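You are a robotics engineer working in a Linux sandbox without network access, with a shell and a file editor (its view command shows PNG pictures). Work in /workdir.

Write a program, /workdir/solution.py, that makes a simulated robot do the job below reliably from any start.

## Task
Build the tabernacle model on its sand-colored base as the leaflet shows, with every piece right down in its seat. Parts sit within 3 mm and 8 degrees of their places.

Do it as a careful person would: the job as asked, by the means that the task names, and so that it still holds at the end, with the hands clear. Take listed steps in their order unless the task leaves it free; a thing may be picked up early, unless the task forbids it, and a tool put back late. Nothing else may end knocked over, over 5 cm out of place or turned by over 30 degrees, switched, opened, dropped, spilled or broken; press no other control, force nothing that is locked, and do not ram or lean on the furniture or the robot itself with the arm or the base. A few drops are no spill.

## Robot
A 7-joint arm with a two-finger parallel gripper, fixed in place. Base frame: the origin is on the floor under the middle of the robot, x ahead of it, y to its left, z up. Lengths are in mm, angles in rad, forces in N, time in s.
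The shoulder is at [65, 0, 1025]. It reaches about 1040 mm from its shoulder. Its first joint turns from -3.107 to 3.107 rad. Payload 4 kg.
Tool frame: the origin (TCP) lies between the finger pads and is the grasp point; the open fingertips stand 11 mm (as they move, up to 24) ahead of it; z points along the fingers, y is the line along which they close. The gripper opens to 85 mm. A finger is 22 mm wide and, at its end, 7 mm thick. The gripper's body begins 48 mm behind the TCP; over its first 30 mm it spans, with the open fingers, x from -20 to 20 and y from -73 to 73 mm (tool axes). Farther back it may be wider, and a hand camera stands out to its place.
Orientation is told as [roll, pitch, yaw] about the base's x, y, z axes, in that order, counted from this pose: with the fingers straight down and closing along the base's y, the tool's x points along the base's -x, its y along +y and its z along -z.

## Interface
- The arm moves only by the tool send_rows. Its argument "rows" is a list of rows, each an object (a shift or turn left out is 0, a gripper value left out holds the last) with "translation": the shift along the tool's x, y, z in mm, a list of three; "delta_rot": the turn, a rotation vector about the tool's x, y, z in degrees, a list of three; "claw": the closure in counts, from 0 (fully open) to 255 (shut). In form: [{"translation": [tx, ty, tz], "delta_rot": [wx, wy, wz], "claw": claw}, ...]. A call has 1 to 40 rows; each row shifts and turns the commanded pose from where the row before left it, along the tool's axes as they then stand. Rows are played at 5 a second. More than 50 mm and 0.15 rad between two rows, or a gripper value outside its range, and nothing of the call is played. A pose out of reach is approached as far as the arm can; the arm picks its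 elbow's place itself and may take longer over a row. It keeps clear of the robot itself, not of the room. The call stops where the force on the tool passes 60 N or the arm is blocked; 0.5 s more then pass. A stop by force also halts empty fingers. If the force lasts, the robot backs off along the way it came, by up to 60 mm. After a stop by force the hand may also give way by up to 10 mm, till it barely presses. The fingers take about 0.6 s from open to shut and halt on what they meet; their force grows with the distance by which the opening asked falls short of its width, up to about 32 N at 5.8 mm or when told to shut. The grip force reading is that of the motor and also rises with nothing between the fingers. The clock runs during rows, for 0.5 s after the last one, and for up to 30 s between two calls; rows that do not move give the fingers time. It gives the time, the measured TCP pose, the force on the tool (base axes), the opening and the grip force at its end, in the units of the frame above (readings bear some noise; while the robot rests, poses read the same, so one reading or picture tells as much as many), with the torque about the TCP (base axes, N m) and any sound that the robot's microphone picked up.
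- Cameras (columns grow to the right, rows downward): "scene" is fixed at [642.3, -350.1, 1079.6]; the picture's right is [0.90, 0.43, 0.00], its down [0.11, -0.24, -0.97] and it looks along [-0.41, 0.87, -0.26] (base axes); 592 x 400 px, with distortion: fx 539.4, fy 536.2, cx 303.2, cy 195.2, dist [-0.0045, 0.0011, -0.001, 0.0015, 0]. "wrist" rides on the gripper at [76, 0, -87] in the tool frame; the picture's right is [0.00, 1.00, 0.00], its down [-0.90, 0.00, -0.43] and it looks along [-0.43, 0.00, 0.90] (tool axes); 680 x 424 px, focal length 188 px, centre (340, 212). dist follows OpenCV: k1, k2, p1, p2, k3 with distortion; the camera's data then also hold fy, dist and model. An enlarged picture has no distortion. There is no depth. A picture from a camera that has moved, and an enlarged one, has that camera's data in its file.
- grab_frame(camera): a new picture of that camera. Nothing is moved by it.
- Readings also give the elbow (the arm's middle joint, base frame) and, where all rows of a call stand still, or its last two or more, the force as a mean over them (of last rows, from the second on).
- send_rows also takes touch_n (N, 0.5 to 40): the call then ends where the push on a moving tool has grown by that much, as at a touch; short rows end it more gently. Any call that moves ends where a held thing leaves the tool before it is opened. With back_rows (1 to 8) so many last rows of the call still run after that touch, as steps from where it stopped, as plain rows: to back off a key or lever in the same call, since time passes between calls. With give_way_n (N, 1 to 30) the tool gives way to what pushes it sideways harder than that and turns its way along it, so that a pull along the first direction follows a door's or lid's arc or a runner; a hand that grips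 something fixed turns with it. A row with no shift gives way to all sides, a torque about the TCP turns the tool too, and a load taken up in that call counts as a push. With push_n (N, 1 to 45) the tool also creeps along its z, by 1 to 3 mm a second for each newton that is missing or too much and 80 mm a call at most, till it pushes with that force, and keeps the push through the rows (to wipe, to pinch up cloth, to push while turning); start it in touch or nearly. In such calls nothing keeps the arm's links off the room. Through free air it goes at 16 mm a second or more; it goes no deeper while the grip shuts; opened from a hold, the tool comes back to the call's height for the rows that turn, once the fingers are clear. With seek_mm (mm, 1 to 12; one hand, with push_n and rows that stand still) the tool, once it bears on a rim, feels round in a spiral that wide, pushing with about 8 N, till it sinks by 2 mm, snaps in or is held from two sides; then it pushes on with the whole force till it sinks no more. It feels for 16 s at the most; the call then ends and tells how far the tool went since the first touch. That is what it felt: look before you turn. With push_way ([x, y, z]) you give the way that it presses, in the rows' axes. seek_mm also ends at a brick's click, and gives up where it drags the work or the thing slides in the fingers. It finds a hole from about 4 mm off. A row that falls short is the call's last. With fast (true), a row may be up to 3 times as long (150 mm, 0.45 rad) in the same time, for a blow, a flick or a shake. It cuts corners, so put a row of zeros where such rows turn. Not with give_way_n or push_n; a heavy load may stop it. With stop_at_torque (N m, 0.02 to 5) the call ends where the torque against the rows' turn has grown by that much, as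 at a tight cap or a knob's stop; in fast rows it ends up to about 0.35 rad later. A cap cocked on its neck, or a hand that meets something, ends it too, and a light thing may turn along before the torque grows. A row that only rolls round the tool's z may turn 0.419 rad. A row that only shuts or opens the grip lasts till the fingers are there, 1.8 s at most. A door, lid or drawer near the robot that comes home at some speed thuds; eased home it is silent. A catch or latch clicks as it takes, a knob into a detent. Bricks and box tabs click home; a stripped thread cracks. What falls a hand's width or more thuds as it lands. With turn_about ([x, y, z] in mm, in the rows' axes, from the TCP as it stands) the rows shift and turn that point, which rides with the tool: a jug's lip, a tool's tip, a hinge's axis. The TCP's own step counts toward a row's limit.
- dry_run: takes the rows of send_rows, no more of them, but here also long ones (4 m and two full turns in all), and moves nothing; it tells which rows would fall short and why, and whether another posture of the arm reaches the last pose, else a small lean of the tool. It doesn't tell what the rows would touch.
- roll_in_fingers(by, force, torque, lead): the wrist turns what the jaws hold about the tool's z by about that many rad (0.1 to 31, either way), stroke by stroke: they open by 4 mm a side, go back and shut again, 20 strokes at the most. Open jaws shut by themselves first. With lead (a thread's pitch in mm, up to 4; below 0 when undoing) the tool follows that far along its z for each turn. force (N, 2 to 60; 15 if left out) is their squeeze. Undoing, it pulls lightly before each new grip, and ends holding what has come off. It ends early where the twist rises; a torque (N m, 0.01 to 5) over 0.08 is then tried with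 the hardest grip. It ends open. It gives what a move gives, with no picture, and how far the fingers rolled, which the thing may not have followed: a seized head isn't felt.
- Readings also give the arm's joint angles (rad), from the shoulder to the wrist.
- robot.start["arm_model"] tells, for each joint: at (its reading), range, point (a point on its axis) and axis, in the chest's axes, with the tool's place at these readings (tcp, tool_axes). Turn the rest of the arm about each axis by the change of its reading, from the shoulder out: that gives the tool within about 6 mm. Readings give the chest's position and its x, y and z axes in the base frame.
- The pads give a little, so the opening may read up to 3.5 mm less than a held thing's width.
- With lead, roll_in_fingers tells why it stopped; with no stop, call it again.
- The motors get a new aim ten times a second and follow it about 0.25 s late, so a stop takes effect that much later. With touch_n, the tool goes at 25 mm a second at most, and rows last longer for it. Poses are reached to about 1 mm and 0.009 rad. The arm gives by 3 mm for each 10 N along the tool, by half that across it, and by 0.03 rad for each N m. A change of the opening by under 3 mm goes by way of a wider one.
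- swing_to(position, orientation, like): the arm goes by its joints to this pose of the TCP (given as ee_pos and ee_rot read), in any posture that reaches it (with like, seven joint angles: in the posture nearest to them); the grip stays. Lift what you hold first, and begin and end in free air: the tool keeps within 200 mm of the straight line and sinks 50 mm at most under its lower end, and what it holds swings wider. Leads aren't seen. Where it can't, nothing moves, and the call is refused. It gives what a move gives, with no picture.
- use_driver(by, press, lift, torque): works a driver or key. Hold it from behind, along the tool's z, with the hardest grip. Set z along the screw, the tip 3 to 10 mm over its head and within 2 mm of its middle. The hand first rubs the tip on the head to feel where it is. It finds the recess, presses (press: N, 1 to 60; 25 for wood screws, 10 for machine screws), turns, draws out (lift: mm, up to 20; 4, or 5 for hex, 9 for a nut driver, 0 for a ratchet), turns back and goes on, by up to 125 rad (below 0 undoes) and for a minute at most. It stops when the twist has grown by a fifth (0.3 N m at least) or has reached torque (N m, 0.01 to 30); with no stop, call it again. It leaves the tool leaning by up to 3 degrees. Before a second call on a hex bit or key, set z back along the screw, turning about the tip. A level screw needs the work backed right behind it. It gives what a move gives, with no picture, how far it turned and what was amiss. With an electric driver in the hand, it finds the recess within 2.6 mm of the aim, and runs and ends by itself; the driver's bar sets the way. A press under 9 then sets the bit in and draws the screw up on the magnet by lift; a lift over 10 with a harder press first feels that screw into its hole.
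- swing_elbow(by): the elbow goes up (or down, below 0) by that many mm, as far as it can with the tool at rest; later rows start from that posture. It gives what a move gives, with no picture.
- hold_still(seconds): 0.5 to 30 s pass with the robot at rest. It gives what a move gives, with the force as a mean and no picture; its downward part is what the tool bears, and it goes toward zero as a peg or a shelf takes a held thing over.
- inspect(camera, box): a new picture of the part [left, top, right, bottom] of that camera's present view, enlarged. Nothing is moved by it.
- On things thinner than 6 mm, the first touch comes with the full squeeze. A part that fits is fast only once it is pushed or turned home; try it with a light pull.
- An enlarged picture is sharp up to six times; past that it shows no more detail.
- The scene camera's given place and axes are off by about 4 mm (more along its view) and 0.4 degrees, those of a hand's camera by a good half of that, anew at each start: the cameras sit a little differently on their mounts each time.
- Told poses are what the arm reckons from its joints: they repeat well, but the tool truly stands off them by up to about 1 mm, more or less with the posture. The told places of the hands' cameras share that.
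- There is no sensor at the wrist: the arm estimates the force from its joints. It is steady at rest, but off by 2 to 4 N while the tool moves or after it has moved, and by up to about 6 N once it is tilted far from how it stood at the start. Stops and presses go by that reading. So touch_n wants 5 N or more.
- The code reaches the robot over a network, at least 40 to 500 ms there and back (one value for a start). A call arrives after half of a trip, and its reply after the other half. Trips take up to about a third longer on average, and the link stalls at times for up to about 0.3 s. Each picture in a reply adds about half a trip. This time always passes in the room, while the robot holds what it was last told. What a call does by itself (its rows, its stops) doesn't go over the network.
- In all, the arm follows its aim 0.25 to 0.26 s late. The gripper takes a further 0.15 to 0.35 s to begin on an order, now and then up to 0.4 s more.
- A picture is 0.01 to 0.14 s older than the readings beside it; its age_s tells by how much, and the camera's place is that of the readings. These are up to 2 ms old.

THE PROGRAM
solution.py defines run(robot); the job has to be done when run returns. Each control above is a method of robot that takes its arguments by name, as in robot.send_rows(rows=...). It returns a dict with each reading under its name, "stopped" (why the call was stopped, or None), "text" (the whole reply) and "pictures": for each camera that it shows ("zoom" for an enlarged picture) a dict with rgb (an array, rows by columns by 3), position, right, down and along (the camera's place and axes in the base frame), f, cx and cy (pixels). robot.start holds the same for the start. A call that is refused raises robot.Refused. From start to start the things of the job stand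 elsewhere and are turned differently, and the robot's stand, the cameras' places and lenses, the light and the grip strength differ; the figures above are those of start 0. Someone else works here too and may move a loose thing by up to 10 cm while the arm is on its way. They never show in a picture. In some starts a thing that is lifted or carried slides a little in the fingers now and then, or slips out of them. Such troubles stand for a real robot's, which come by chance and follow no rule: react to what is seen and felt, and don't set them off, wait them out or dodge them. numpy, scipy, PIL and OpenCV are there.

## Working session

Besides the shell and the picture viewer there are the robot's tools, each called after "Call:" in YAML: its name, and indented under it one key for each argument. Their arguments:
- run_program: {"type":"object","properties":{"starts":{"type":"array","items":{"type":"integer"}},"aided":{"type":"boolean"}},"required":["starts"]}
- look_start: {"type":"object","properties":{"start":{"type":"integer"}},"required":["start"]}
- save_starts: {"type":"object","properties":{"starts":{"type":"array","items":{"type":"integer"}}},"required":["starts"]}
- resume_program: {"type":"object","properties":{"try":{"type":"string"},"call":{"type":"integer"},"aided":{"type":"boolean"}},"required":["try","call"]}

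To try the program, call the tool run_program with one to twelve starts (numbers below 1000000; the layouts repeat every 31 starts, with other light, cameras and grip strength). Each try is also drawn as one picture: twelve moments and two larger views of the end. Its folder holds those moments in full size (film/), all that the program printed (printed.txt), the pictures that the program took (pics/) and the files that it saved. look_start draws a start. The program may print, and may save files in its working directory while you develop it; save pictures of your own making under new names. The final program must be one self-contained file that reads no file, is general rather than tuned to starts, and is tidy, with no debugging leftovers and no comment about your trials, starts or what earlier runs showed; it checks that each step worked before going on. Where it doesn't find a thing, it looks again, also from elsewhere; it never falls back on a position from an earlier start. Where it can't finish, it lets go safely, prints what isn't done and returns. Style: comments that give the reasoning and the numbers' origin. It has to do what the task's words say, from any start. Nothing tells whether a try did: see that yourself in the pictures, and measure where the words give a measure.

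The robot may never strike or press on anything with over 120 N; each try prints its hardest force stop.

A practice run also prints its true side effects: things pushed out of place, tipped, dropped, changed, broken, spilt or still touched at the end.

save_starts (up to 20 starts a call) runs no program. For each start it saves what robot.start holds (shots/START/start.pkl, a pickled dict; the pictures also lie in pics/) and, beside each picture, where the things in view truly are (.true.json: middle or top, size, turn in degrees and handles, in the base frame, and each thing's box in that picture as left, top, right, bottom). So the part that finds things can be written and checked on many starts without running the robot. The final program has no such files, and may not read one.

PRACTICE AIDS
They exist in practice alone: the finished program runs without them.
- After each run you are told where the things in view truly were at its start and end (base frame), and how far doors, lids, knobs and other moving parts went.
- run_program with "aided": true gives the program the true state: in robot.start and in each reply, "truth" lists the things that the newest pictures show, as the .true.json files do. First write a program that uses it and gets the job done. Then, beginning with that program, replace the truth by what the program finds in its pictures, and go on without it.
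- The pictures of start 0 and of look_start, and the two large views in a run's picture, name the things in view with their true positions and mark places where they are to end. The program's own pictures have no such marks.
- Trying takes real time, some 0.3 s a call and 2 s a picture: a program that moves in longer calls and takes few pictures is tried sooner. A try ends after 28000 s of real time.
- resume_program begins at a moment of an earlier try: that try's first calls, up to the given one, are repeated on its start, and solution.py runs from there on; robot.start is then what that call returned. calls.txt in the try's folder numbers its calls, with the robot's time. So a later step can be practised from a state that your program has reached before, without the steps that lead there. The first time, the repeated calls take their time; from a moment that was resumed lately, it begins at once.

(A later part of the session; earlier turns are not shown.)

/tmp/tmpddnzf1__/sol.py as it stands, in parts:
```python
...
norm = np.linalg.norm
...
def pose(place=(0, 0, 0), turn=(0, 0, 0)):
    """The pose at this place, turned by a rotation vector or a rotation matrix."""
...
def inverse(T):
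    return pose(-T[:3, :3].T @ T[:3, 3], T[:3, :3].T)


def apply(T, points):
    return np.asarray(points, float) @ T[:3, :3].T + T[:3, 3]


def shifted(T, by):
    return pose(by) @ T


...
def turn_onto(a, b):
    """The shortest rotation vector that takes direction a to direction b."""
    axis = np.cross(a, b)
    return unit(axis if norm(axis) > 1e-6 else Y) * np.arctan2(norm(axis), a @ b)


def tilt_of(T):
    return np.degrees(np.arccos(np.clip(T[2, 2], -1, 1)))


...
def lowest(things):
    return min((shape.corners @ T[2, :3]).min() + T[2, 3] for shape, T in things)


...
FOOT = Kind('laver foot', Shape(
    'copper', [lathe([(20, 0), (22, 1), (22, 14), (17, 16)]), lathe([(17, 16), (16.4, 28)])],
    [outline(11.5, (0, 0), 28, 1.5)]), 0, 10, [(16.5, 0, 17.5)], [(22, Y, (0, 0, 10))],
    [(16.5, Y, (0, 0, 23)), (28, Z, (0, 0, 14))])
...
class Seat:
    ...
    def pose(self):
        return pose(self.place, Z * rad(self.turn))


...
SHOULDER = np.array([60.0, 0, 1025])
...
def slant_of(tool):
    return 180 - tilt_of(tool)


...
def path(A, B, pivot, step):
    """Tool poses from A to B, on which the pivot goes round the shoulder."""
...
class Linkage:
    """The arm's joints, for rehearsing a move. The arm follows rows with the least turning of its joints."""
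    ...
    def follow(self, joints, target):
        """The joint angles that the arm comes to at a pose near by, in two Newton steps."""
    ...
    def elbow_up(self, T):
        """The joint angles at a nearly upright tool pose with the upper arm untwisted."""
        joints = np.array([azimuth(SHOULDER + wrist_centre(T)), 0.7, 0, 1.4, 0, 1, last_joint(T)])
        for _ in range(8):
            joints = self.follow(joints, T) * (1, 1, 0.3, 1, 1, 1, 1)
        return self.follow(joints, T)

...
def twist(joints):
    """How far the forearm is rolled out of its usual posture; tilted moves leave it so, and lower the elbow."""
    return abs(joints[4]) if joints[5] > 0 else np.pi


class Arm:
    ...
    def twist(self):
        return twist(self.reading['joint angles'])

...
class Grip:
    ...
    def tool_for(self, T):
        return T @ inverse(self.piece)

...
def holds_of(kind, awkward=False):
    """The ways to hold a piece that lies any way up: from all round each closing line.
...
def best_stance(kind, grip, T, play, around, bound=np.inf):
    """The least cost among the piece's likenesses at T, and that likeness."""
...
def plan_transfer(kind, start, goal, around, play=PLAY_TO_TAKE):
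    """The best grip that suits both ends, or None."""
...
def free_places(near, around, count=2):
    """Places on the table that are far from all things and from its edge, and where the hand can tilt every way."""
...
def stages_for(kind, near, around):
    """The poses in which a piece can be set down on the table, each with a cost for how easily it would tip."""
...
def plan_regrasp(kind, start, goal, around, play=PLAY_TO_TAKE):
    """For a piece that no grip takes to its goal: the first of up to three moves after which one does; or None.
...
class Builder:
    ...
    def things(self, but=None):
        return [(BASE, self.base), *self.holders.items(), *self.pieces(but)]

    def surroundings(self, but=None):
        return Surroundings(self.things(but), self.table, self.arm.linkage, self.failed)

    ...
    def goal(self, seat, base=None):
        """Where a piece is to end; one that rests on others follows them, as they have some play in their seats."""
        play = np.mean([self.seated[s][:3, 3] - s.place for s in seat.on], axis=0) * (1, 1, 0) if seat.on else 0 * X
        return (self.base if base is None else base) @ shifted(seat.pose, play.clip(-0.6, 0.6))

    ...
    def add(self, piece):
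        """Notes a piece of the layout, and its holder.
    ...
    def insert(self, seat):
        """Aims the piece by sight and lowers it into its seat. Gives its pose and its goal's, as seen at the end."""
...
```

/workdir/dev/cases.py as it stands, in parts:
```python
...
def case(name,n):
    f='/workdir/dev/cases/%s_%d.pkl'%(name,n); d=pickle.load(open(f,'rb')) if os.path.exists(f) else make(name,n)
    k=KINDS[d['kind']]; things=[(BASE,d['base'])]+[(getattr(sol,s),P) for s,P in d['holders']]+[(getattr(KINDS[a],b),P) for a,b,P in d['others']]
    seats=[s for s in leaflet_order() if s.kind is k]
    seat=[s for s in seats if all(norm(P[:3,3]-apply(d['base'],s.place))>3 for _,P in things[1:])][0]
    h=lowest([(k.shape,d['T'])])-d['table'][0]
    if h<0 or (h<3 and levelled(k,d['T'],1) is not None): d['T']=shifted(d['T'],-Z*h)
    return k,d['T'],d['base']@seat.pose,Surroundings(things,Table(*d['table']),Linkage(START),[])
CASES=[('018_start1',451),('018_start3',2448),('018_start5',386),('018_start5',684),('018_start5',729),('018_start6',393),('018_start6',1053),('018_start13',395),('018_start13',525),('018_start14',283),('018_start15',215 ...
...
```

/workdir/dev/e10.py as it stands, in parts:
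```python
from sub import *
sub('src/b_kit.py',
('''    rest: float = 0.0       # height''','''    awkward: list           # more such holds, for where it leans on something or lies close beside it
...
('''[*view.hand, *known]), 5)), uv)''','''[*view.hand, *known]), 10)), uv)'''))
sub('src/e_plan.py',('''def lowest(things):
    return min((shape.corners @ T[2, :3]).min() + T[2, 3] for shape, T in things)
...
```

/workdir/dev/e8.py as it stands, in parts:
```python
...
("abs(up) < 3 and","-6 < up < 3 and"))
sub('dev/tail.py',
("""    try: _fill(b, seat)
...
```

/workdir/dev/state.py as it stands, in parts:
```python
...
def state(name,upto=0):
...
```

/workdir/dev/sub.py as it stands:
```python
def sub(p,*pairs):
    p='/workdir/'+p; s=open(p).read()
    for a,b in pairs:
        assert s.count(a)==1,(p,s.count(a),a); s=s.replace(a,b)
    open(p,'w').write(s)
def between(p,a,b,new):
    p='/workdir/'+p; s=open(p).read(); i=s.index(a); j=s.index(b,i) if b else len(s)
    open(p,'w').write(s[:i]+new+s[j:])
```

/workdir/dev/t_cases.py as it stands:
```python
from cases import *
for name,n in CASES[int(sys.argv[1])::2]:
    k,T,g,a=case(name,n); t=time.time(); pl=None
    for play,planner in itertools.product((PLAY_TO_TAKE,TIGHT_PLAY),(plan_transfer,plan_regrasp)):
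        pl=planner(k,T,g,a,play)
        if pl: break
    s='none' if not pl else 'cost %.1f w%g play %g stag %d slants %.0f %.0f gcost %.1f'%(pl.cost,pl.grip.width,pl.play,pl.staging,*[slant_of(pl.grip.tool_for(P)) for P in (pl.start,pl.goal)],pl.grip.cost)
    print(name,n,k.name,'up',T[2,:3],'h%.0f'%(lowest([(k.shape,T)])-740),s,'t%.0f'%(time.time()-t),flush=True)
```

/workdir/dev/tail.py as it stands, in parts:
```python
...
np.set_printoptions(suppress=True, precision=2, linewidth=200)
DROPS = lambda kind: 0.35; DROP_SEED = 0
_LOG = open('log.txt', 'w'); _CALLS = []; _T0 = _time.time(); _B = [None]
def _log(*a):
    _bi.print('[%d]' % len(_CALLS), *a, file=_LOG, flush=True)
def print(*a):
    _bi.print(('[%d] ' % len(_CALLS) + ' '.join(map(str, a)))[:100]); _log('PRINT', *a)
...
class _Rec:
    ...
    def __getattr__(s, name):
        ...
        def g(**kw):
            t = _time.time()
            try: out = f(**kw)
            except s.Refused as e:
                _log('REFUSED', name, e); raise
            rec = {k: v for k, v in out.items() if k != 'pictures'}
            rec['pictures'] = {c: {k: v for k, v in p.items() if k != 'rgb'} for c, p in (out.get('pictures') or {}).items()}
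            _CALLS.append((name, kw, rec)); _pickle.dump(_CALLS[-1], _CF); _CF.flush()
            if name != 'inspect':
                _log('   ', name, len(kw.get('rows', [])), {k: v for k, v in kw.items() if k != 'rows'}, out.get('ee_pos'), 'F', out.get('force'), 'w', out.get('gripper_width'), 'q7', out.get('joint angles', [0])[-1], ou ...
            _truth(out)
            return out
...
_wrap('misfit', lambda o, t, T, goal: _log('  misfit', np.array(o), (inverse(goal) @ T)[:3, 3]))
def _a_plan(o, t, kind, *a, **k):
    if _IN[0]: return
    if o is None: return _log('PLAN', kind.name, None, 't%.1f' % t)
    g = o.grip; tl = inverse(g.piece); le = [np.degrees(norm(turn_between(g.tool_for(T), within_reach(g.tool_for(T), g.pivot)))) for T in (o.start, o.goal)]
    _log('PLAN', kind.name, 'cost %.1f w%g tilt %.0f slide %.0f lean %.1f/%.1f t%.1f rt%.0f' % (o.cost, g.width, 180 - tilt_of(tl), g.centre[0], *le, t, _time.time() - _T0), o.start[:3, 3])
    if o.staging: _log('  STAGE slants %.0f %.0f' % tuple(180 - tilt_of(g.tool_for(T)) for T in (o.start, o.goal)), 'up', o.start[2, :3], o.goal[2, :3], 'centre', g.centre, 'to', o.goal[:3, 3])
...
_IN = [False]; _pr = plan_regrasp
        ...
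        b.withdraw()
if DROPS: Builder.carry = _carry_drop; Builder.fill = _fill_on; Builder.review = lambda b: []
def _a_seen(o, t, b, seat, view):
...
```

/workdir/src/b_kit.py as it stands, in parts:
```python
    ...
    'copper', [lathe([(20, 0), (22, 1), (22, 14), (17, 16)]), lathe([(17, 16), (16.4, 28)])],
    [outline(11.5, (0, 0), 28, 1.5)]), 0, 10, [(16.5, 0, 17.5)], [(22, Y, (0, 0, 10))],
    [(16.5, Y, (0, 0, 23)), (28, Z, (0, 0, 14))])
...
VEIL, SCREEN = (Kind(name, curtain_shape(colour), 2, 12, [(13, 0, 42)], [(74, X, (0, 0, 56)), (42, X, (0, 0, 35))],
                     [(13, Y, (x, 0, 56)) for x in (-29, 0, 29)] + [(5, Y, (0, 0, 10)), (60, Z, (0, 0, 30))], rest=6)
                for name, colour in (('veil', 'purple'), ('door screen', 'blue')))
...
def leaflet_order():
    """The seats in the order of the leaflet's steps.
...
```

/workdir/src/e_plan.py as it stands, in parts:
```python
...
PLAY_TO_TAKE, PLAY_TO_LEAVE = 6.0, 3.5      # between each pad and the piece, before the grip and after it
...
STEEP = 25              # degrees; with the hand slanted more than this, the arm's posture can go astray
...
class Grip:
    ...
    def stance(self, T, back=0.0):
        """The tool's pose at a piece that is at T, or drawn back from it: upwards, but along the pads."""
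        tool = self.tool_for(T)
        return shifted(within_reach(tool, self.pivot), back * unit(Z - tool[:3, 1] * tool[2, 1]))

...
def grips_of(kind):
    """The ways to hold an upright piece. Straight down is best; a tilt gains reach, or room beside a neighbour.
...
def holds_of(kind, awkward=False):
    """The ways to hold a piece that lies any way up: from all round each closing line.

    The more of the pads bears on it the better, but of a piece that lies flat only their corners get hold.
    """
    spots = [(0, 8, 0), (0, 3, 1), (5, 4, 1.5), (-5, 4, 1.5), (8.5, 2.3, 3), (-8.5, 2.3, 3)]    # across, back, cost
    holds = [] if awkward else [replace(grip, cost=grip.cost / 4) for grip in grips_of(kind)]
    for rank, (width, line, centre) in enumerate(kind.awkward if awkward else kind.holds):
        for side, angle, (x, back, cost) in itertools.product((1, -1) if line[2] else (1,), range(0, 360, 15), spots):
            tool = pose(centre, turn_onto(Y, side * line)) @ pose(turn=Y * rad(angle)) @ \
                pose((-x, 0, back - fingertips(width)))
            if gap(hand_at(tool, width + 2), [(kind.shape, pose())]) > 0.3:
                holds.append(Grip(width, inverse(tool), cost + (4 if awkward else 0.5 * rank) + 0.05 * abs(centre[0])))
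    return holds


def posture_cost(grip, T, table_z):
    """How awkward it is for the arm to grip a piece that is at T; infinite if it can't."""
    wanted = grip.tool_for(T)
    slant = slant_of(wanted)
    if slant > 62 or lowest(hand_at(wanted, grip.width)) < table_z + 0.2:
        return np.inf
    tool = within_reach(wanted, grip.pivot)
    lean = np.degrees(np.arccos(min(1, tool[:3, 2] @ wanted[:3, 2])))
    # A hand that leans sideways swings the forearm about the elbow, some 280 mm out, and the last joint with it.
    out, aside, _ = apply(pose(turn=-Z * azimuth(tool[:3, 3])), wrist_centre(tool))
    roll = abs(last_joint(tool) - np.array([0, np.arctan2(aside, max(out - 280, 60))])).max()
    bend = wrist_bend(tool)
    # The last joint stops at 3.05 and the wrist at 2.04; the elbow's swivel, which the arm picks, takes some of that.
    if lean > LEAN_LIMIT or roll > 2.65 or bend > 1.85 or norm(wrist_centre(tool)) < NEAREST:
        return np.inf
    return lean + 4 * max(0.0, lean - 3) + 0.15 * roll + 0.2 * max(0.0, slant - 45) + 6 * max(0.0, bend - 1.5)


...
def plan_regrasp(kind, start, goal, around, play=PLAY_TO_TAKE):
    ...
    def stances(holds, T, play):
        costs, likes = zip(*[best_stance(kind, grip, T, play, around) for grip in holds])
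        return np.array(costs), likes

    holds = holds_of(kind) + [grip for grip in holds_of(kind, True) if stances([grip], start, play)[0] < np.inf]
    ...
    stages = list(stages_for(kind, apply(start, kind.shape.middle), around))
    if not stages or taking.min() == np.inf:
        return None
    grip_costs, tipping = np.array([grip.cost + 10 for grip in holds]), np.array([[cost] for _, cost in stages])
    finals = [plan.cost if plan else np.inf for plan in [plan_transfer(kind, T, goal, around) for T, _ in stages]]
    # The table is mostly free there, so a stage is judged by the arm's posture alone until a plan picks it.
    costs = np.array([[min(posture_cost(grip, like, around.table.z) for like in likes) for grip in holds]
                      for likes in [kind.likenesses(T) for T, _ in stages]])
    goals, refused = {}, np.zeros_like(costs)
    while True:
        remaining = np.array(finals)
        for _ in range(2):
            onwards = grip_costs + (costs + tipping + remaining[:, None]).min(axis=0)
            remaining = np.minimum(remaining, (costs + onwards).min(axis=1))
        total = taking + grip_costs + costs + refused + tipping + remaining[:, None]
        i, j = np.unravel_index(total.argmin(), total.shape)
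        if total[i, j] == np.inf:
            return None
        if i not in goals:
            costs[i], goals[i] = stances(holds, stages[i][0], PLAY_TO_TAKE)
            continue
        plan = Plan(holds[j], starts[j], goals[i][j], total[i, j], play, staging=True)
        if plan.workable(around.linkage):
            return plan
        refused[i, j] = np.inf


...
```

View /tmp/m.png

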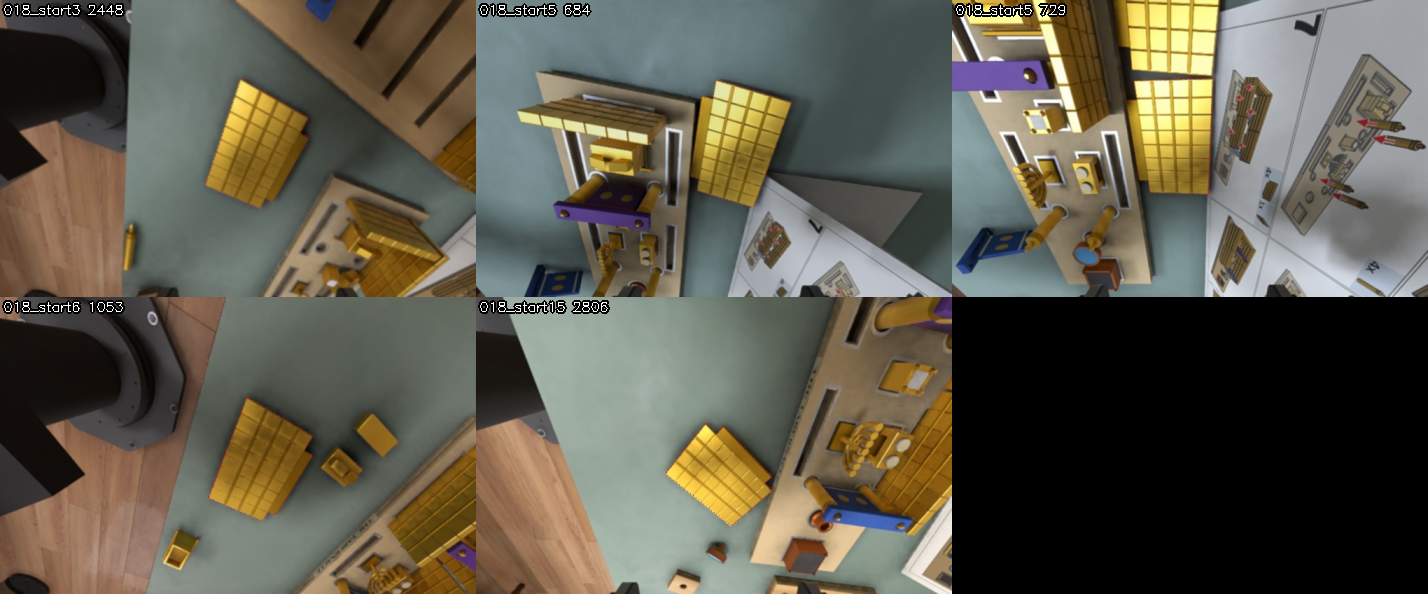

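```bash
cd /workdir/dev && cat > /tmp/t.py <<'E'
import sys; sys.path.insert(0,'/workdir/dev')
from cases import *
for name,n in [CASES[i] for i in (6,11)]:
    k,T,g,a=case(name,n); st=list(stages_for(k,apply(T,k.shape.middle),a)); print([(d.round(2).tolist(),round(t,1)) for d,t in k.undersides])
    hs=holds_of(k); taking=np.array([best_stance(k,h,T,6,a)[0] for h in hs])
    print('taking',[(round(slant_of(h.tool_for(T))),round(t,1),h.cost) for h,t in zip(hs,taking) if t<np.inf and slant_of(h.tool_for(T))>20])
    print('goal',apply(inverse(a.things[0][1]),g[:3,3]))
    for S,c in st[:28]:
        p=plan_transfer(k,S,g,a)
        cs=np.array([best_stance(k,h,S,6,a)[0] if t<np.inf else np.inf for h,t in zip(hs,taking)])
        print(S[2,:3],'tip %.1f'%c,'final',p and round(p.cost,1),'reachable',np.isfinite(cs).sum())
E
python3 /tmp/t.py 2>&1 | cut -c1-600
```

```text
[([0.0, -1.0, 0.0], np.float64(84.7)), ([0.0, 0.0, 1.0], np.float64(5.3)), ([0.0, 0.0, -1.0], np.float64(5.0)), ([-1.0, 0.0, 0.0], np.float64(3.8))]
taking [(180, np.float64(1.9), 1.0), (180, np.float64(1.5), 3.0), (180, np.float64(1.4), 3.0), (165, np.float64(2.0), 3.0), (165, np.float64(1.9), 3.0), (165, np.float64(1.8), 3.0), (180, np.float64(1.8), 1.0), (180, np.float64(1.3), 3.0), (180, np.float64(1.3), 3.0), (165, np.float64(1.8), 3.0), (180, np.float64(1.9), 2.5), (180, np.float64(1.4), 4.5), (180, np.float64(1.4), 4.5), (165, np.float64(1.9), 4.5), (165, np.float64(1.9), 4.5), (165, np.float64(1.7), 4.5), (180, np.float64(1.8), 2.5), (180, np.float64(1.3), 4.5), (180, np.float64(1.3), 4.5), (165, np.float64(1.8), 4.5), (180, np.flo
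goal [ -1. -46. -10.]
[0. 1. 0.] tip 0.1 final None reachable 40
[0. 1. 0.] tip 0.1 final None reachable 18
[0. 1. 0.] tip 0.1 final None reachable 20
[0. 1. 0.] tip 0.1 final None reachable 40
[0. 1. 0.] tip 0.1 final None reachable 40
[0. 1. 0.] tip 0.1 final None reachable 18
[0. 1. 0.] tip 0.1 final None reachable 22
[0. 1. 0.] tip 0.1 final None reachable 40
[-0.  0. -1.] tip 2.3 final None reachable 0
[-0.  0. -1.] tip 2.3 final None reachable 0
[-0.  0. -1.] tip 2.3 final None reachable 0
[-0.  0. -1.] tip 2.3 final None reachable 0
[-0.  0. -1.] tip 2.3 final None reachable 0
[-0.  0. -1.] tip 2.3 final None reachable 0
[-0.  0. -1.] tip 2.3 final None reachable 0
[-0.  0. -1.] tip 2.3 final None reachable 0
[0. 0. 1.] tip 2.4 final 0.5 reachable 0
[0. 0. 1.] tip 2.4 final 0.3 reachable 0
[0. 0. 1.] tip 2.4 final 0.4 reachable 0
[0. 0. 1.] tip 2.4 final 0.5 reachable 0
[1. 0. 0.] tip 3.1 final None reachable 0
[1. 0. 0.] tip 3.1 final None reachable 0
[1. 0. 0.] tip 3.1 final None reachable 0
[1. 0. 0.] tip 3.1 final None reachable 0
[1. 0. 0.] tip 3.1 final None reachable 0
[1. 0. 0.] tip 3.1 final None reachable 0
[1. 0. 0.] tip 3.1 final None reachable 0
[1. 0. 0.] tip 3.1 final None reachable 0
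[([0.0, -1.0, 0.0], np.float64(84.7)), ([0.0, 0.0, 1.0], np.float64(5.3)), ([0.0, 0.0, -1.0], np.float64(5.0)), ([-1.0, 0.0, 0.0], np.float64(3.8))]
taking [(180, np.float64(1.8), 1.0), (180, np.float64(1.3), 3.0), (180, np.float64(1.3), 3.0), (165, np.float64(1.8), 3.0), (165, np.float64(1.8), 3.0), (165, np.float64(2.0), 3.0), (180, np.float64(2.0), 1.0), (180, np.float64(1.6), 3.0), (180, np.float64(1.5), 3.0), (165, np.float64(2.0), 3.0), (180, np.float64(1.3), 4.5), (165, np.float64(1.8), 4.5), (180, np.float64(1.6), 4.5), (165, np.float64(2.1), 4.5), (180, np.float64(1.7), 3.0), (180, np.float64(1.3), 5.0), (180, np.float64(1.3), 5.0), (165, np.float64(1.8), 5.0), (165, np.float64(1.7), 5.0), (165, np.float64(2.0), 5.0), (180, np.flo
goal [-103.  -46.  -10.]
[0. 1. 0.] tip 0.1 final None reachable 40
[0. 1. 0.] tip 0.1 final None reachable 20
[0. 1. 0.] tip 0.1 final None reachable 22
[0. 1. 0.] tip 0.1 final None reachable 40
[0. 1. 0.] tip 0.1 final None reachable 40
[0. 1. 0.] tip 0.1 final None reachable 20
[0. 1. 0.] tip 0.1 final None reachable 20
[0. 1. 0.] tip 0.1 final None reachable 40
[-0.  0. -1.] tip 2.3 final None reachable 0
[-0.  0. -1.] tip 2.3 final None reachable 0
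[-0.  0. -1.] tip 2.3 final None reachable 0
[-0.  0. -1.] tip 2.3 final None reachable 0
[-0.  0. -1.] tip 2.3 final None reachable 0
[-0.  0. -1.] tip 2.3 final None reachable 0
[-0.  0. -1.] tip 2.3 final None reachable 0
[-0.  0. -1.] tip 2.3 final None reachable 0
[0. 0. 1.] tip 2.4 final 1.7 reachable 0
[0. 0. 1.] tip 2.4 final 1.5 reachable 0
[0. 0. 1.] tip 2.4 final 1.6 reachable 0
[0. 0. 1.] tip 2.4 final 1.7 reachable 0
[1. 0. 0.] tip 3.1 final None reachable 0
[1. 0. 0.] tip 3.1 final None reachable 0
[1. 0. 0.] tip 3.1 final None reachable 0
[1. 0. 0.] tip 3.1 final None reachable 0
[1. 0. 0.] tip 3.1 final None reachable 0
[1. 0. 0.] tip 3.1 final None reachable 0
[1. 0. 0.] tip 3.1 final None reachable 0
[1. 0. 0.] tip 3.1 final None reachable 0
```

```bash
cd /workdir/dev && grep -h "TRUE.*wall" ../runs/018*/log.txt | grep -E "tilt (89|90|91)" | cut -c1-90 | head -8; python3 - <<'E'
import json,glob
seen={}
for f in glob.glob('/workdir/shots/*/pics/*.true.json')+glob.glob('/workdir/shots/*/*.true.json')+glob.glob('/workdir/pics/*.true.json'):
    d=json.load(open(f)); d=d.get('things',d) if isinstance(d,dict) else d
    for t in d: seen.setdefault(t['name'],t.get('size'))
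print(seen)
E
grep -h "STAGE" -B1 ../runs/01[678]*/log.txt | grep -A1 "wall" | grep -v "^--" | sed 's/  */ /g' | cut -c1-140 | head -24
```

```text
[674]   TRUE short wall [217. 361. 779.] 122.0 tilt 90
[2364]   TRUE long wall [371. 629. 765.] -121.0 tilt 89
[2371]   TRUE long wall [369. 631. 766.] -123.0 tilt 91
[2386]   TRUE long wall [368. 633. 764.] -125.0 tilt 89
[2786]   TRUE long wall [317. 557. 776.] -55.0 tilt 90
[2787]   TRUE long wall [416. 366. 744.] -175.0 tilt 90
[2828]   TRUE long wall [416. 366. 758.] -175.0 tilt 90
[2829]   TRUE long wall [372. 370. 805.] 147.0 tilt 90
{'tabernacle base': [330.0, 125.0, 18.0], 'long wall': [100.0, 7.0, 76.0], 'short wall': [78.0, 7.0, 76.0], 'pillar': [12.0, 12.0, 80.0], 'veil': [74.0, 13.0, 60.0], 'door screen': [74.0, 13.0, 60.0], 'ark chest': [28.0, 54.0, 31.0], 'winged ark cover': [22.0, 34.0, 30.0], 'incense altar': [16.0, 16.0, 40.0], 'bronze altar': [38.0, 38.0, 36.0]}
[2153] PLAN short wall cost 23.3 w78 tilt 60 slide 0 lean 0.0/0.0 t5.1 rt6670 [346.63 649.47 740.91]
[2153] STAGE slants 5 60 up [ 0. -0.91 0.42] [0. 0. 1.] centre [ 0. -9.19 40.49] to [356.12 385.79 739.6 ]
[2163] PLAN short wall cost 26.4 w78 tilt 60 slide 0 lean 0.0/0.0 t3.7 rt6714 [355.62 657.7 740.93]
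[2163] STAGE slants 6 60 up [-0. -0.91 0.41] [0. 0. 1.] centre [ 0. -9.19 40.49] to [359.16 384.83 739.6 ]
[2178] PLAN short wall cost 23.7 w78 tilt 45 slide -0 lean 0.0/0.0 t2.1 rt6747 [333.6 645.34 741.46]
[2178] STAGE slants 23 45 up [-0. 0.93 0.38] [0. 0. 1.] centre [-0. 10.04 43.02] to [356.19 387.61 739.6 ]
[2186] PLAN short wall cost 24.4 w78 tilt 45 slide -0 lean 0.0/0.0 t3.2 rt6774 [342.22 651.72 741.55]
[2186] STAGE slants 23 45 up [-0. 0.93 0.38] [0. 0. 1.] centre [-0. 10.04 43.02] to [355.6 387.84 739.6 ]
[2201] PLAN short wall cost 24.0 w78 tilt 60 slide 0 lean 0.0/0.0 t4.2 rt6812 [331.37 644.64 741.53]
[2201] STAGE slants 9 60 up [ 0.01 -0.93 0.37] [0. 0. 1.] centre [ 0. -9.19 40.49] to [354.35 390.07 739.6 ]
[2209] PLAN short wall cost 26.9 w78 tilt 45 slide -0 lean 0.0/0.0 t3.6 rt6843 [331.37 644.64 741.53]
[2209] STAGE slants 24 45 up [-0.01 0.93 0.37] [0. 0. 1.] centre [-0. 10.04 43.02] to [354.35 390.07 739.6 ]
[2224] PLAN short wall cost 25.9 w78 tilt 60 slide 0 lean 0.0/0.0 t3.9 rt6878 [333.61 645.47 741.86]
[2224] STAGE slants 7 60 up [-0.01 -0.92 0.39] [0. 0. 1.] centre [ 0. -9.19 40.49] to [355.25 387.19 739.6 ]
[2232] PLAN short wall cost 26.9 w78 tilt 45 slide -0 lean 0.0/0.0 t3.4 rt6900 [333.61 645.47 741.86]
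[2232] STAGE slants 22 45 up [0.01 0.92 0.39] [0. 0. 1.] centre [-0. 10.04 43.02] to [355.25 387.19 739.6 ]
[2240] PLAN short wall cost 22.4 w78 tilt 60 slide 0 lean 0.0/0.0 t4.0 rt6922 [341.64 651.47 742.09]
[2240] STAGE slants 7 60 up [-0.01 -0.92 0.39] [0. 0. 1.] centre [ 0. -9.19 40.49] to [354.43 387.31 739.6 ]
[2255] PLAN short wall cost 29.7 w78 tilt 60 slide 0 lean 0.0/0.0 t4.0 rt6954 [331.6 644.8 741.2]
[2255] STAGE slants 8 60 up [-0. -0.93 0.38] [0. 0. 1.] centre [ 0. -9.19 40.49] to [356.54 386.58 739.6 ]
[2263] PLAN short wall cost 31.2 w78 tilt 45 slide -0 lean 0.0/0.0 t3.3 rt6975 [331.6 644.8 741.2]
[2263] STAGE slants 23 45 up [0. 0.93 0.38] [0. 0. 1.] centre [-0. 10.04 43.02] to [356.54 386.58 739.6 ]
[2274] PLAN short wall cost 23.3 w78 tilt 45 slide -0 lean 0.0/0.0 t3.5 rt7005 [340.14 651.45 741.35]
[2274] STAGE slants 23 45 up [0. 0.93 0.38] [0. 0. 1.] centre [-0. 10.04 43.02] to [356.23 387.34 739.6 ]
```

```bash
cd /workdir/dev && cat > e11.py <<'E'
from sub import *
sub('src/e_plan.py',("(8.5, 2.3, 3), (-8.5, 2.3, 3)]","(8.8, 2.1, 3), (-8.8, 2.1, 3)]"))
sub('dev/tail.py',
("            t = _time.time()\n            try: out","            t = _time.time()\n            if t - _T0 > CAP: raise SystemExit('cap')\n            try: out"),
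("DROPS = lambda kind: 0.35; DROP_SEED = 0","DROPS = lambda kind: 0.2; DROP_SEED = 1; CAP = 4300"),
("Builder.review = lambda b: []","_review = Builder.review; Builder.review = lambda b: [] if _done_fail else _review(b)"),
("def _a_plan(o, t, kind, *a, **k):\n    if _IN[0]: return\n    if o is None: return _log('PLAN', kind.name, None, 't%.1f' % t)","def _a_plan(o, t, kind, *a, **k):\n    if _IN[0]: return\n    if o is None: return _log('PLAN', kind.name, None, 't%.1f' % t)\n    if o.play < 5: _log('TIGHT')"),
("'q7', out.get('joint angles', [0])[-1]","'q357', [round(x, 1) for x in out.get('joint angles', [0])[2::2]]"),
)
E
python3 e11.py; export OMP_NUM_THREADS=1; sed -i 's/CASES\[int(sys.argv\[1\])::2\]/[CASES[int(i)] for i in sys.argv[1:]]/' t_cases.py; (timeout 550 python3 t_cases.py 1 6 11 & timeout 550 python3 t_regrasp.py 017_start9; wait)
```

```text
ark chest 464 holds t0.6 72 stages [([0.0, 0.0, -1.0], 36), ([0.0, 0.0, 1.0], 36), ([0.0, -1.0, 0.2], 7), ([-0.8, 0.0, 0.6], 7), ([-0.8, 0.0, -0.6], 6), ([0.0, -1.0, -0.2], 5), ([0.0, -1.0, 0.0], 5), ([-1.0, 0.0, 0.0], 2)]
018_start3 2448 long wall up [-0. -1. -0.] h-1 cost 33.3 w74.5 play 6 stag 1 slants 45 45 gcost 3.0 t9
   cost 31.7 w34 slants 45 33 up [-0.  0. -1.] [ 0.    0.98 -0.2 ] gcost 1.5 t11
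018_start6 1053 long wall up [-0. -1. -0.] h0 cost 33.4 w74.5 play 6 stag 1 slants 45 45 gcost 3.0 t5
   cost 19.7 w34 slants 42 60 up [ 0.   -0.98 -0.2 ] [0. 0. 1.] gcost 1.0 t12
   direct
ark cover 318 holds t0.1 72 stages [([0.0, 0.0, -1.0], 32), ([0.0, -1.0, 0.0], 19), ([-0.4, 0.0, 0.9], 13), ([-1.0, 0.0, 0.0], 13), ([-0.9, 0.0, -0.5], 9), ([0.0, -0.9, -0.5], 9), ([0.0, -0.9, 0.4], 6), ([0.0, 0.0, 1.0], 5)]
018_start15 2806 long wall up [ 0. -1.  0.] h0 cost 35.5 w74.5 play 6 stag 1 slants 45 45 gcost 3.0 t12
   cost 27.2 w34 slants 0 0 up [0. 1. 0.] [0. 1. 0.] gcost 1.0 t6
   cost 21.4 w34 slants 45 45 up [ 0. -1.  0.] [0. 0. 1.] gcost 1.0 t7
   direct
lampstand 410 holds t0.5 56 stages [([0.0, -1.0, 0.1], 52), ([0.0, 0.0, -1.0], 19), ([-1.0, 0.0, -0.2], 16), ([0.0, 0.0, 1.0], 4)]
   cost 21.2 w39.5 slants 36 60 up [ 0.   -0.99 -0.11] [0. 0. 1.] gcost 3.0 t7
   direct
bread table 308 holds t0.2 56 stages [([0.0, -1.0, 0.0], 60), ([-1.0, 0.0, 0.0], 28), ([0.0, 0.0, -1.0], 26), ([0.0, 0.0, 1.0], 14)]
   cost 28.6 w30 slants 0 0 up [0. 1. 0.] [0. 1. 0.] gcost 1.0 t14
   cost 17.6 w30 slants 45 45 up [0. 1. 0.] [0. 0. 1.] gcost 3.0 t9
   direct
incense altar 154 holds t0.1 36 stages [([-1.0, 0.0, 0.0], 45), ([0.0, 0.0, -1.0], 24), ([0.0, 0.0, 1.0], 17)]
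   cost 16.3 w16 slants 45 45 up [-1. -0.  0.] [0. 0. 1.] gcost 3.0 t10
   direct
pillar 154 holds t0.1 18 stages [([0.0, 0.0, -1.0], 12), ([1.0, 0.0, 0.0], 8)]
   cost 17.2 w12 slants 45 45 up [-1.  0.  0.] [0. 0. 1.] gcost 3.0 t12
   direct
veil 245 holds t0.2 56 stages [([0.0, -1.0, -0.1], 69), ([0.0, 0.0, 1.0], 17), ([-1.0, 0.0, -0.3], 9), ([0.0, 0.0, -1.0], 4)]
   cost 20.6 w74 slants 26 60 up [0.   1.   0.08] [0. 0. 1.] gcost 1.5 t5
   direct
bronze altar 154 holds t0.1 36 stages [([0.0, 0.0, -1.0], 50), ([0.0, 0.0, 1.0], 42), ([-1.0, 0.0, -0.0], 39)]
   cost 24.3 w38 slants 45 45 up [ 0.  0. -1.] [1. 0. 0.] gcost 1.0 t16
   cost 13.0 w38 slants 45 45 up [1. 0. 0.] [0. 0. 1.] gcost 1.0 t15
   direct
laver foot 154 holds t0.1 34 stages [([0.0, 0.0, -1.0], 39), ([0.0, 0.0, 1.0], 27), ([1.0, 0.0, 0.0], 8)]
   none t7
laver basin 154 holds t0.1 50 stages [([0.0, 0.0, 1.0], 58), ([0.0, 0.0, -1.0], 19), ([0.8, 0.0, -0.6], 6), ([1.0, 0.0, 0.0], 3)]
   cost 53.4 w30 slants 0 0 up [ 0.  0. -1.] [ 0.  0. -1.] gcost 1.0 t31
   cost 53.6 w30 slants 0 0 up [ 0.  0. -1.] [ 0.  0. -1.] gcost 1.0 t30
   cost 53.6 w30 slants 0 0 up [ 0.  0. -1.] [ 0.  0. -1.] gcost 1.0 t25
   cost 53.6 w30 slants 0 0 up [ 0.  0. -1.] [ 0.  0. -1.] gcost 1.0 t25
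short wall 419 holds t0.2 56 stages [([0.0, -1.0, 0.0], 85), ([0.0, 0.0, 1.0], 5), ([0.0, 0.0, -1.0], 5), ([-1.0, 0.0, 0.0], 5)]
   cost 18.4 w78 slants 45 45 up [0. 1. 0.] [0. 0. 1.] gcost 3.0 t4
   direct
long wall 762 holds t0.5 56 stages [([0.0, -1.0, 0.0], 85), ([0.0, 0.0, 1.0], 5), ([0.0, 0.0, -1.0], 5), ([-1.0, 0.0, 0.0], 4)]
   cost 47.4 w74.5 slants 45 45 up [0. 1. 0.] [1. 0. 0.] gcost 3.0 t16
   cost 21.5 w6.7 slants 30 60 up [-1. -0.  0.] [0. 0. 1.] gcost 4.0 t8
   direct
```

```bash
cd /workdir/dev && cat > /tmp/t.py <<'E'
import sys; sys.path.insert(0,'/workdir/dev')
from state import *
name='017_start9'; rng=np.random.default_rng(1)
def manages(self, poses, pivot):
    joints = self.elbow_up(poses[0])
    for n,(A, B) in enumerate(zip(poses, poses[1:])):
        for T in path(A, B, pivot, 30):
            joints = self.follow(joints, T)
            if np.delete(abs(joints - self.limits), 3, axis=1).min() < 0.1: print('  leg',n,'q',joints,'slants',[round(slant_of(p)) for p in poses[2::3]]); return False
    if twist(joints)>=1.2: print('  twist',joints)
    return twist(joints) < 1.2
Linkage.manages=manages
for i in (12,13):
    b=state(name,i); s=b.seats[i]; k=s.kind; p=[p for p in b.loose if p.kind is k][0]; b.loose.remove(p)
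    around=b.surroundings(); place=next(free_places(b.base[:3,3],around,1))
    T=pose(turn=turn_onto(Z,-Z))@pose(-k.shape.middle); T=shifted(T,(*place,740-lowest([(k.shape,T)])))
    print(k.name,place,norm(place-SHOULDER[:2]))
    hs=holds_of(k); tk=[best_stance(k,h,T,6,around) for h in hs]
    print('take',sorted({(h.width,round(slant_of(h.tool_for(l)))) for h,(c,l) in zip(hs,tk) if l is not None}))
    for S,c in list(stages_for(k,T[:3,3],around))[:25:3]:
        tk=[best_stance(k,h,S,6,around) for h in hs]
        print(S[2,:3],'leave',sorted({(h.width,round(np.degrees(np.arccos(-inverse(h.piece)[2,2])))) for h,(c,l) in zip(hs,tk) if l is not None}))
    pl=plan_regrasp(k,T,b.goal(s),around); print(pl and pl.cost)
E
python3 /tmp/t.py 2>&1 | cut -c1-250 | awk '/leg|twist/{c++; if (c>14) next} {print}'
```

```text
laver foot [242.92 428.77] 466.15816983079895
take [(22, 0), (22, 15), (22, 30), (22, 45), (22, 60)]
[0. 0. 1.] leave [(16.5, 0), (16.5, 10), (16.5, 20), (16.5, 30), (16.5, 38), (16.5, 45), (22, 0), (22, 15), (22, 30), (22, 45), (22, 60)]
[-0.  0. -1.] leave [(22, 120), (22, 135), (22, 150), (22, 165), (22, 180)]
[-0.  0. -1.] leave [(22, 120), (22, 135), (22, 150), (22, 165), (22, 180)]
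[-1.  0.  0.] leave [(22, 45), (22, 60), (22, 75), (22, 90), (22, 105), (22, 120), (22, 135), (22, 150)]
[-1.  0.  0.] leave [(22, 45), (22, 60), (22, 75), (22, 90), (22, 105), (22, 120), (22, 135), (22, 150)]
[-1.  0.  0.] leave [(22, 60), (22, 75), (22, 90), (22, 105), (22, 120)]
[-0.  0. -1.] leave [(22, 120), (22, 135), (22, 150), (22, 165), (22, 180)]
[-0.  0. -1.] leave [(22, 120), (22, 135), (22, 150), (22, 165), (22, 180)]
[-0.  0. -1.] leave [(22, 120), (22, 135), (22, 150), (22, 165), (22, 180)]
None
laver basin [242.92 428.77] 466.15816983079895
take [(30, 0), (30, 15), (30, 30), (30, 45), (30, 60)]
[-0.  0. -1.] leave [(30, 120), (30, 135), (30, 150), (30, 165), (30, 180)]
[-0.  0. -1.] leave [(30, 120), (30, 135), (30, 150), (30, 165), (30, 180)]
[-0.  0. -1.] leave [(30, 120), (30, 135), (30, 150), (30, 165), (30, 180)]
[-0.77  0.    0.64] leave [(30, 10), (30, 15), (30, 20), (30, 30), (30, 38), (30, 45), (30, 60), (30, 75), (30, 90), (30, 105)]
[-0.77  0.    0.64] leave [(30, 0), (30, 10), (30, 15), (30, 20), (30, 30), (30, 38), (30, 45), (30, 60), (30, 75), (30, 90), (30, 105)]
[-0.77  0.    0.64] leave [(30, 15), (30, 20), (30, 30), (30, 45), (30, 60), (30, 75), (30, 90)]
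[-1.  0.  0.] leave [(30, 60), (30, 75), (30, 90), (30, 105), (30, 120), (30, 135)]
[-1.  0.  0.] leave [(30, 30), (30, 45), (30, 60), (30, 75), (30, 90), (30, 105), (30, 120), (30, 135)]
[-1.  0.  0.] leave [(30, 30), (30, 45), (30, 60), (30, 75), (30, 90), (30, 105), (30, 120), (30, 135)]
  leg 0 q [ 2.16  0.81  0.48  2.27  1.62  0.69 -3.02] slants [60, 30]
  leg 0 q [ 2.16  0.81  0.48  2.27  1.62  0.69 -3.02] slants [60, 30]
  leg 0 q [ 2.16  0.81  0.48  2.27  1.62  0.69 -3.02] slants [60, 30]
  leg 0 q [ 2.16  0.81  0.48  2.27  1.62  0.69 -3.02] slants [60, 30]
  leg 0 q [ 2.16  0.81  0.48  2.27  1.62  0.69 -3.02] slants [60, 30]
  leg 0 q [ 2.16  0.81  0.48  2.27  1.62  0.69 -3.02] slants [60, 30]
  leg 0 q [ 2.16  0.81  0.48  2.27  1.62  0.69 -3.02] slants [60, 30]
  leg 0 q [ 2.16  0.81  0.48  2.27  1.62  0.69 -3.02] slants [60, 30]
  leg 0 q [ 2.16  0.81  0.48  2.27  1.62  0.69 -3.02] slants [60, 30]
  leg 0 q [ 2.16  0.81  0.48  2.27  1.62  0.69 -3.02] slants [60, 30]
  leg 0 q [ 2.16  0.81  0.48  2.27  1.62  0.69 -3.02] slants [60, 30]
53.398275937357475
```

```bash
cd /workdir/dev && cat > e12.py <<'E'
from sub import *
sub('src/e_plan.py',
('''    goals, refused = {}, np.zeros_like(costs)
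    while True:
''','''    goals, refused = {}, []
    while len(refused) < 200:
'''),
("costs + refused + tipping","costs + tipping"),
('''        refused[i, j] = np.inf
''','''        # Another likeness may do at either end, so the hold isn't dropped, only judged anew.
        refused += [plan.grip.stance(plan.start), plan.grip.stance(plan.goal)]
        wary = replace(around, failed=around.failed + refused)
        taking[j], starts[j] = best_stance(kind, plan.grip, start, play, wary)
        costs[i, j], goals[i][j] = best_stance(kind, plan.grip, stages[i][0], PLAY_TO_TAKE, wary)
    return None
'''),
("        return np.array(costs), likes\n","        return np.array(costs), list(likes)\n"),
('''    return lean + 4 * max(0.0, lean - 3) + 0.15 * roll + 0.2 * max(0.0, slant - 45) + 6 * max(0.0, bend - 1.5)
''','''    return lean + 4 * max(0.0, lean - 3) + 0.15 * roll + 2 * max(0.0, roll - 1.8) * (slant > STEEP) + \\
        0.2 * max(0.0, slant - 45) + 6 * max(0.0, bend - 1.5)
'''))
E
python3 e12.py; cat >> /tmp/t.py <<'E'
    if k is FOOT:
        for S,c in stages_for(k,T[:3,3],around):
            if tilt_of(S)<1: print(S[:3,3],c,plan_transfer(k,S,b.goal(s),around),[best_stance(k,g,b.goal(s),3.5,around)[0] for g in grips_of(k)])
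        print(six(p.pose), apply(inverse(b.base),b.goal(s)[:3,3]),[q.kind.name for q in b.seated])
E
sed -i "/'leave'/d" /tmp/t.py; python3 /tmp/t.py 2>&1 | cut -c1-350 | awk '/leg|twist/{c++; if (c>14) next} {print}'
```

```text
laver foot [242.92 428.77] 466.15816983079895
take [(22, 0), (22, 15), (22, 30), (22, 45), (22, 60)]
None
[242.92 428.77 739.76] 0.30465830702272173 Plan(grip=Grip(width=16.5, piece=array([[-1.  ,  0.  ,  0.  ,  0.  ],
       [ 0.  ,  1.  ,  0.  ,  0.  ],
       [ 0.  ,  0.  , -1.  , 42.55],
       [ 0.  ,  0.  ,  0.  ,  1.  ]]), cost=np.float64(0.0)), start=array([[ -0.38,   0.92,   0.  , 242.92],
       [ -0.92,  -0.38,   0.  , 428.77],
       [  0.  ,   0.  ,   1.  , 739.76],
       [  0.  ,   0.  ,   0.  ,   1.  ]]), goal=array([[ -0.75,  -0.67,   0.  , 456.38],
       [  0.67,  -0.75,   0.  , 443.87],
       [  0.  ,   0.  ,   1.  , 747.76],
       [  0.  ,   0.  ,   0.  ,   1.  ]]), cost=np.float64(0.34389998572571334), play=6.0, staging=False) [np.float64(0.34231909750113465), np.float64(0.5265446818640285), np.float64(0.4997489482828688), np.float64(0.8504924933731643), np.float64(0.9518057858948858), np.float64(1.2544338325280078), np.float64(0.7958082732172791), np.float64(2.09251
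[317.92 359.77 739.76] 0.30465830702272173 Plan(grip=Grip(width=16.5, piece=array([[-1.  ,  0.  ,  0.  ,  0.  ],
       [ 0.  ,  1.  ,  0.  ,  0.  ],
       [ 0.  ,  0.  , -1.  , 42.55],
       [ 0.  ,  0.  ,  0.  ,  1.  ]]), cost=np.float64(0.0)), start=array([[ -0.71,   0.71,   0.  , 317.92],
       [ -0.71,  -0.71,   0.  , 359.77],
       [  0.  ,   0.  ,   1.  , 739.76],
       [  0.  ,   0.  ,   0.  ,   1.  ]]), goal=array([[ -0.75,  -0.67,   0.  , 456.38],
       [  0.67,  -0.75,   0.  , 443.87],
       [  0.  ,   0.  ,   1.  , 747.76],
       [  0.  ,   0.  ,   0.  ,   1.  ]]), cost=np.float64(0.36683181360675193), play=6.0, staging=False) [np.float64(0.34231909750113465), np.float64(0.5265446818640285), np.float64(0.4997489482828688), np.float64(0.8504924933731643), np.float64(0.9518057858948858), np.float64(1.2544338325280078), np.float64(0.7958082732172791), np.float64(2.09251
[261.41 461.41 739.77   0.     0.     0.7 ] [ 81.   0. -10.] ['ark chest', 'ark cover', 'lampstand', 'bread table', 'incense altar', 'pillar', 'pillar', 'pillar', 'pillar', 'veil', 'door screen', 'bronze altar']
laver basin [242.92 428.77] 466.15816983079895
take [(30, 0), (30, 15), (30, 30), (30, 45), (30, 60)]
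  leg 0 q [ 2.16  0.81  0.48  2.27  1.62  0.69 -3.02] slants [60, 30]
  leg 0 q [ 0.13  0.86 -0.55  2.22 -1.55  0.64  2.98] slants [60, 30]
39.47832467317527
```

```bash
cd /workdir/dev && cat > /tmp/t.py <<'E'
import sys; sys.path.insert(0,'/workdir/dev')
from state import *
name='017_start9'
for i in (12,):
    b=state(name,i); s=b.seats[i]; k=s.kind; p=[p for p in b.loose if p.kind is k][0]; b.loose.remove(p)
    around=b.surroundings(); place=next(free_places(b.base[:3,3],around,1))
    T=pose(turn=turn_onto(Z,-Z))@pose(-k.shape.middle); T=shifted(T,(*place,740-lowest([(k.shape,T)])))
    hs=holds_of(k); 
    def ok(S): return {j for j,h in enumerate(hs) if best_stance(k,h,S,6,around)[1] is not None}
    def ang(js): return sorted({round(np.degrees(np.arctan2(inverse(hs[j].piece)[0,2],-inverse(hs[j].piece)[2,2]))) for j in js})
    A=ok(T); st=list(stages_for(k,T[:3,3],around)); U=ok(st[0][0]); print(ang(A),ang(U))
    for S,c in st[9:17]:
        B=ok(S); print(S[2,:3],c,lowest([(k.shape,S)]),ang(B),len(A&B),len(B&U))
E
python3 /tmp/t.py 2>&1 | cut -c1-350
```

```text
[-165, -150, -135, 120, 135, 150, 165, 180] [-60, -45, -38, -30, -20, -15, -10, 0, 10, 15, 20, 30, 45]
[-1.  0.  0.] 1.5998891004871134 739.76 [-150, -135, -120, -105, -90, -75, -60, 45, 60, 75, 90, 105, 120, 135] 10 0
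[-1.  0.  0.] 1.5998891004871134 739.76 [-120, -105, -90, -75] 0 0
[-1.  0.  0.] 1.5998891004871134 739.76 [-120, -105, -90, -75, -60, -45] 0 0
[-1.  0.  0.] 1.5998891004871134 739.76 [-150, -135, -120, -105, -90, -75, -60, 45, 60, 75, 90, 105, 120, 135] 10 0
[-1.  0.  0.] 1.5998891004871134 739.76 [-135, -120, -105, -90, -75, -60, -45, 30, 45, 60, 75, 90, 105, 120] 3 0
[-1.  0.  0.] 1.5998891004871134 739.76 [60, 75, 90, 105] 0 0
[-1.  0.  0.] 1.5998891004871134 739.76 [60, 75, 90, 105, 120] 2 0
[-1.  0.  0.] 1.5998891004871134 739.76 [-135, -120, -105, -90, -75, -60, -45, 30, 45, 60, 75, 90, 105, 120] 5 0
```

```bash
cd /workdir/dev && python3 - <<'E'
from sub import *
sub('src/b_kit.py',("[(22, Y, (0, 0, 10))],","[(22, Y, (0, 0, 11))],"))
E
cat > t_regrasp.py <<'E'
from state import *
name=sys.argv[1]; rng=np.random.default_rng(1); done=set(); half=int(sys.argv[2])
for i,s in enumerate(leaflet_order()):
    k=s.kind
    if k.name in done or k is SCREEN: continue
    done.add(k.name)
    if len(done)%2!=half or (sys.argv[3:] and not any(a in k.name for a in sys.argv[3:])): continue
    b=state(name,i); s=b.seats[i]; p=min((p for p in b.loose if p.kind is k),key=lambda p:norm(p.pose[:2,3]-SHOULDER[:2])); b.loose.remove(p)
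    around=b.surroundings(); place=next(free_places(b.base[:3,3],around,1))
    for down in [d for d,a in k.undersides if d[2]>-.99][:4]:
        T=pose(turn=Z*rng.uniform(0,6.3))@pose(turn=turn_onto(down,-Z))@pose(-k.shape.middle); T=shifted(T,(*place,b.table_z-lowest([(k.shape,T)])))
        t=time.time(); out=''
        for m in range(5):
            if plan_transfer(k,T,b.goal(s),around): out+='direct'; break
            pl=plan_regrasp(k,T,b.goal(s),around)
            if pl is None: out+='NONE'; break
            g=pl.grip; out+='%.0f w%g %.0f/%.0f g%.0f>%s; '%(pl.cost,g.width,*[180-tilt_of(g.tool_for(P)) for P in (pl.start,pl.goal)],g.cost,abs(pl.goal[2,:3]).round(1)*[1,1,np.sign(pl.goal[2,2])]); T=pl.goal
        print(k.name,-down.round(1),out,'t%.0f'%(time.time()-t),flush=True)
E
export OMP_NUM_THREADS=1; (timeout 570 python3 t_regrasp.py 017_start9 0 & timeout 570 python3 t_regrasp.py 017_start9 1; wait) | sed 's/  */ /g' | sort
```

```text
ark chest [ 0.8 -0. -0.6] 27 w22 35/36 g2>[0.8 0. 0.6]; 11 w22 44/10 g0>[0. 0. 1.]; direct t20
ark chest [ 0.8 -0. 0.6] 11 w22 24/30 g0>[0. 0. 1.]; direct t8
ark chest [-0. -0. -1.] 32 w34 45/33 g2>[ 0. 1. -0.2]; 34 w34 3/3 g2>[ 0. 1. -0.2]; 34 w34 3/3 g2>[ 0. 1. -0.2]; 34 w34 3/3 g2>[ 0. 1. -0.2]; 34 w34 3/3 g2>[ 0. 1. -0.2]; t133
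ark chest [-0. 1. -0.2] 31 w34 3/3 g2>[ 0. 1. -0.2]; 22 w34 42/60 g1>[0. 0. 1.]; direct t38
ark cover [ 0.4 -0. -0.9] 29 w22 36/30 g2>[1. 0. 0.]; 15 w22 45/45 g1>[0. 0. 1.]; direct t24
ark cover [ 0.9 -0. 0.5] 11 w8 20/38 g1>[0. 0. 1.]; direct t7
ark cover [ 1. -0. -0.] 24 w22 15/17 g0>[0.9 0. 0.5]; 11 w8 38/20 g0>[0. 0. 1.]; direct t36
ark cover [-0. 1. -0.] 28 w34 0/0 g1>[0. 1. 0.]; 23 w34 45/45 g1>[0. 0. 1.]; direct t15
bread table [ 1. -0. -0.] 16 w16 45/45 g2>[0. 0. 1.]; direct t9
bread table [-0. -0. -1.] 32 w16 45/45 g6>[1. 0. 0.]; 15 w16 45/45 g2>[0. 0. 1.]; direct t23
bread table [-0. 1. -0.] 22 w30 30/60 g2>[0. 0. 1.]; direct t13
bronze altar [ 1. -0. 0.] 14 w38 45/45 g1>[0. 0. 1.]; direct t14
bronze altar [-0. -0. -1.] 27 w38 45/45 g1>[1. 0. 0.]; 13 w38 45/45 g1>[0. 0. 1.]; direct t28
incense altar [ 1. -0. -0.] 18 w16 45/45 g3>[0. 0. 1.]; direct t14
incense altar [-0. -0. -1.] 36 w16 45/45 g3>[1. 0. 0.]; 16 w16 45/45 g3>[0. 0. 1.]; direct t18
lampstand [ 1. -0. 0.2] 14 w4.8 34/45 g1>[0. 0. 1.]; direct t15
lampstand [-0. -0. -1.] 33 w14 60/41 g2>[1. 0. 0.2]; 14 w4.8 34/45 g1>[0. 0. 1.]; direct t35
lampstand [-0. 1. -0.1] 22 w39.5 36/60 g3>[0. 0. 1.]; direct t6
laver basin [-0. -0. -1.] 40 w30 60/30 g3>[1. 0. 0.]; 14 w30 45/45 g1>[0. 0. 1.]; direct t35
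laver basin [-0.8 -0. 0.6] 12 w30 20/30 g0>[0. 0. 1.]; direct t12
laver basin [-1. -0. -0.] 17 w30 30/60 g1>[0. 0. 1.]; direct t38
laver foot [-0. -0. -1.] 36 w22 45/45 g2>[1. 0. 0.]; 23 w16.5 60/30 g7>[0. 0. 1.]; direct t35
laver foot [-1. -0. -0.] 35 w22 0/0 g1>[1. 0. 0.]; 23 w22 45/45 g1>[0. 0. 1.]; direct t122
long wall [ 1. -0. -0.] 16 w6.7 45/45 g1>[0. 0. 1.]; direct t14
long wall [-0. -0. -1.] 34 w6.7 45/45 g5>[1. 0. 0.]; 16 w6.7 45/45 g1>[0. 0. 1.]; direct t29
long wall [-0. 1. -0.] 52 w74.5 30/60 g3>[1. 0. 0.]; 24 w6.7 30/60 g6>[0. 0. 1.]; direct t47
pillar [-1. -0. -0.] 19 w12 45/45 g3>[0. 0. 1.]; direct t15
short wall [ 1. -0. -0.] 20 w6.7 30/60 g4>[0. 0. 1.]; direct t5
short wall [-0. -0. -1.] 32 w6.7 45/45 g4>[1. 0. 0.]; 14 w6.7 45/45 g1>[0. 0. 1.]; direct t16
short wall [-0. 1. -0.] 36 w74.5 0/0 g4>[0. 1. 0.]; 30 w78 45/45 g3>[0. 0. 1.]; direct t15
veil [ 1. -0. 0.3] 15 w13 35/38 g1>[0. 0. 1.]; direct t12
veil [-0. -0. -1.] 37 w42 45/49 g4>[0. 1. 0.1]; 19 w74 41/45 g3>[0. 0. 1.]; direct t14
veil [-0. 1. 0.1] 21 w74 26/60 g3>[0. 0. 1.]; direct t5
```

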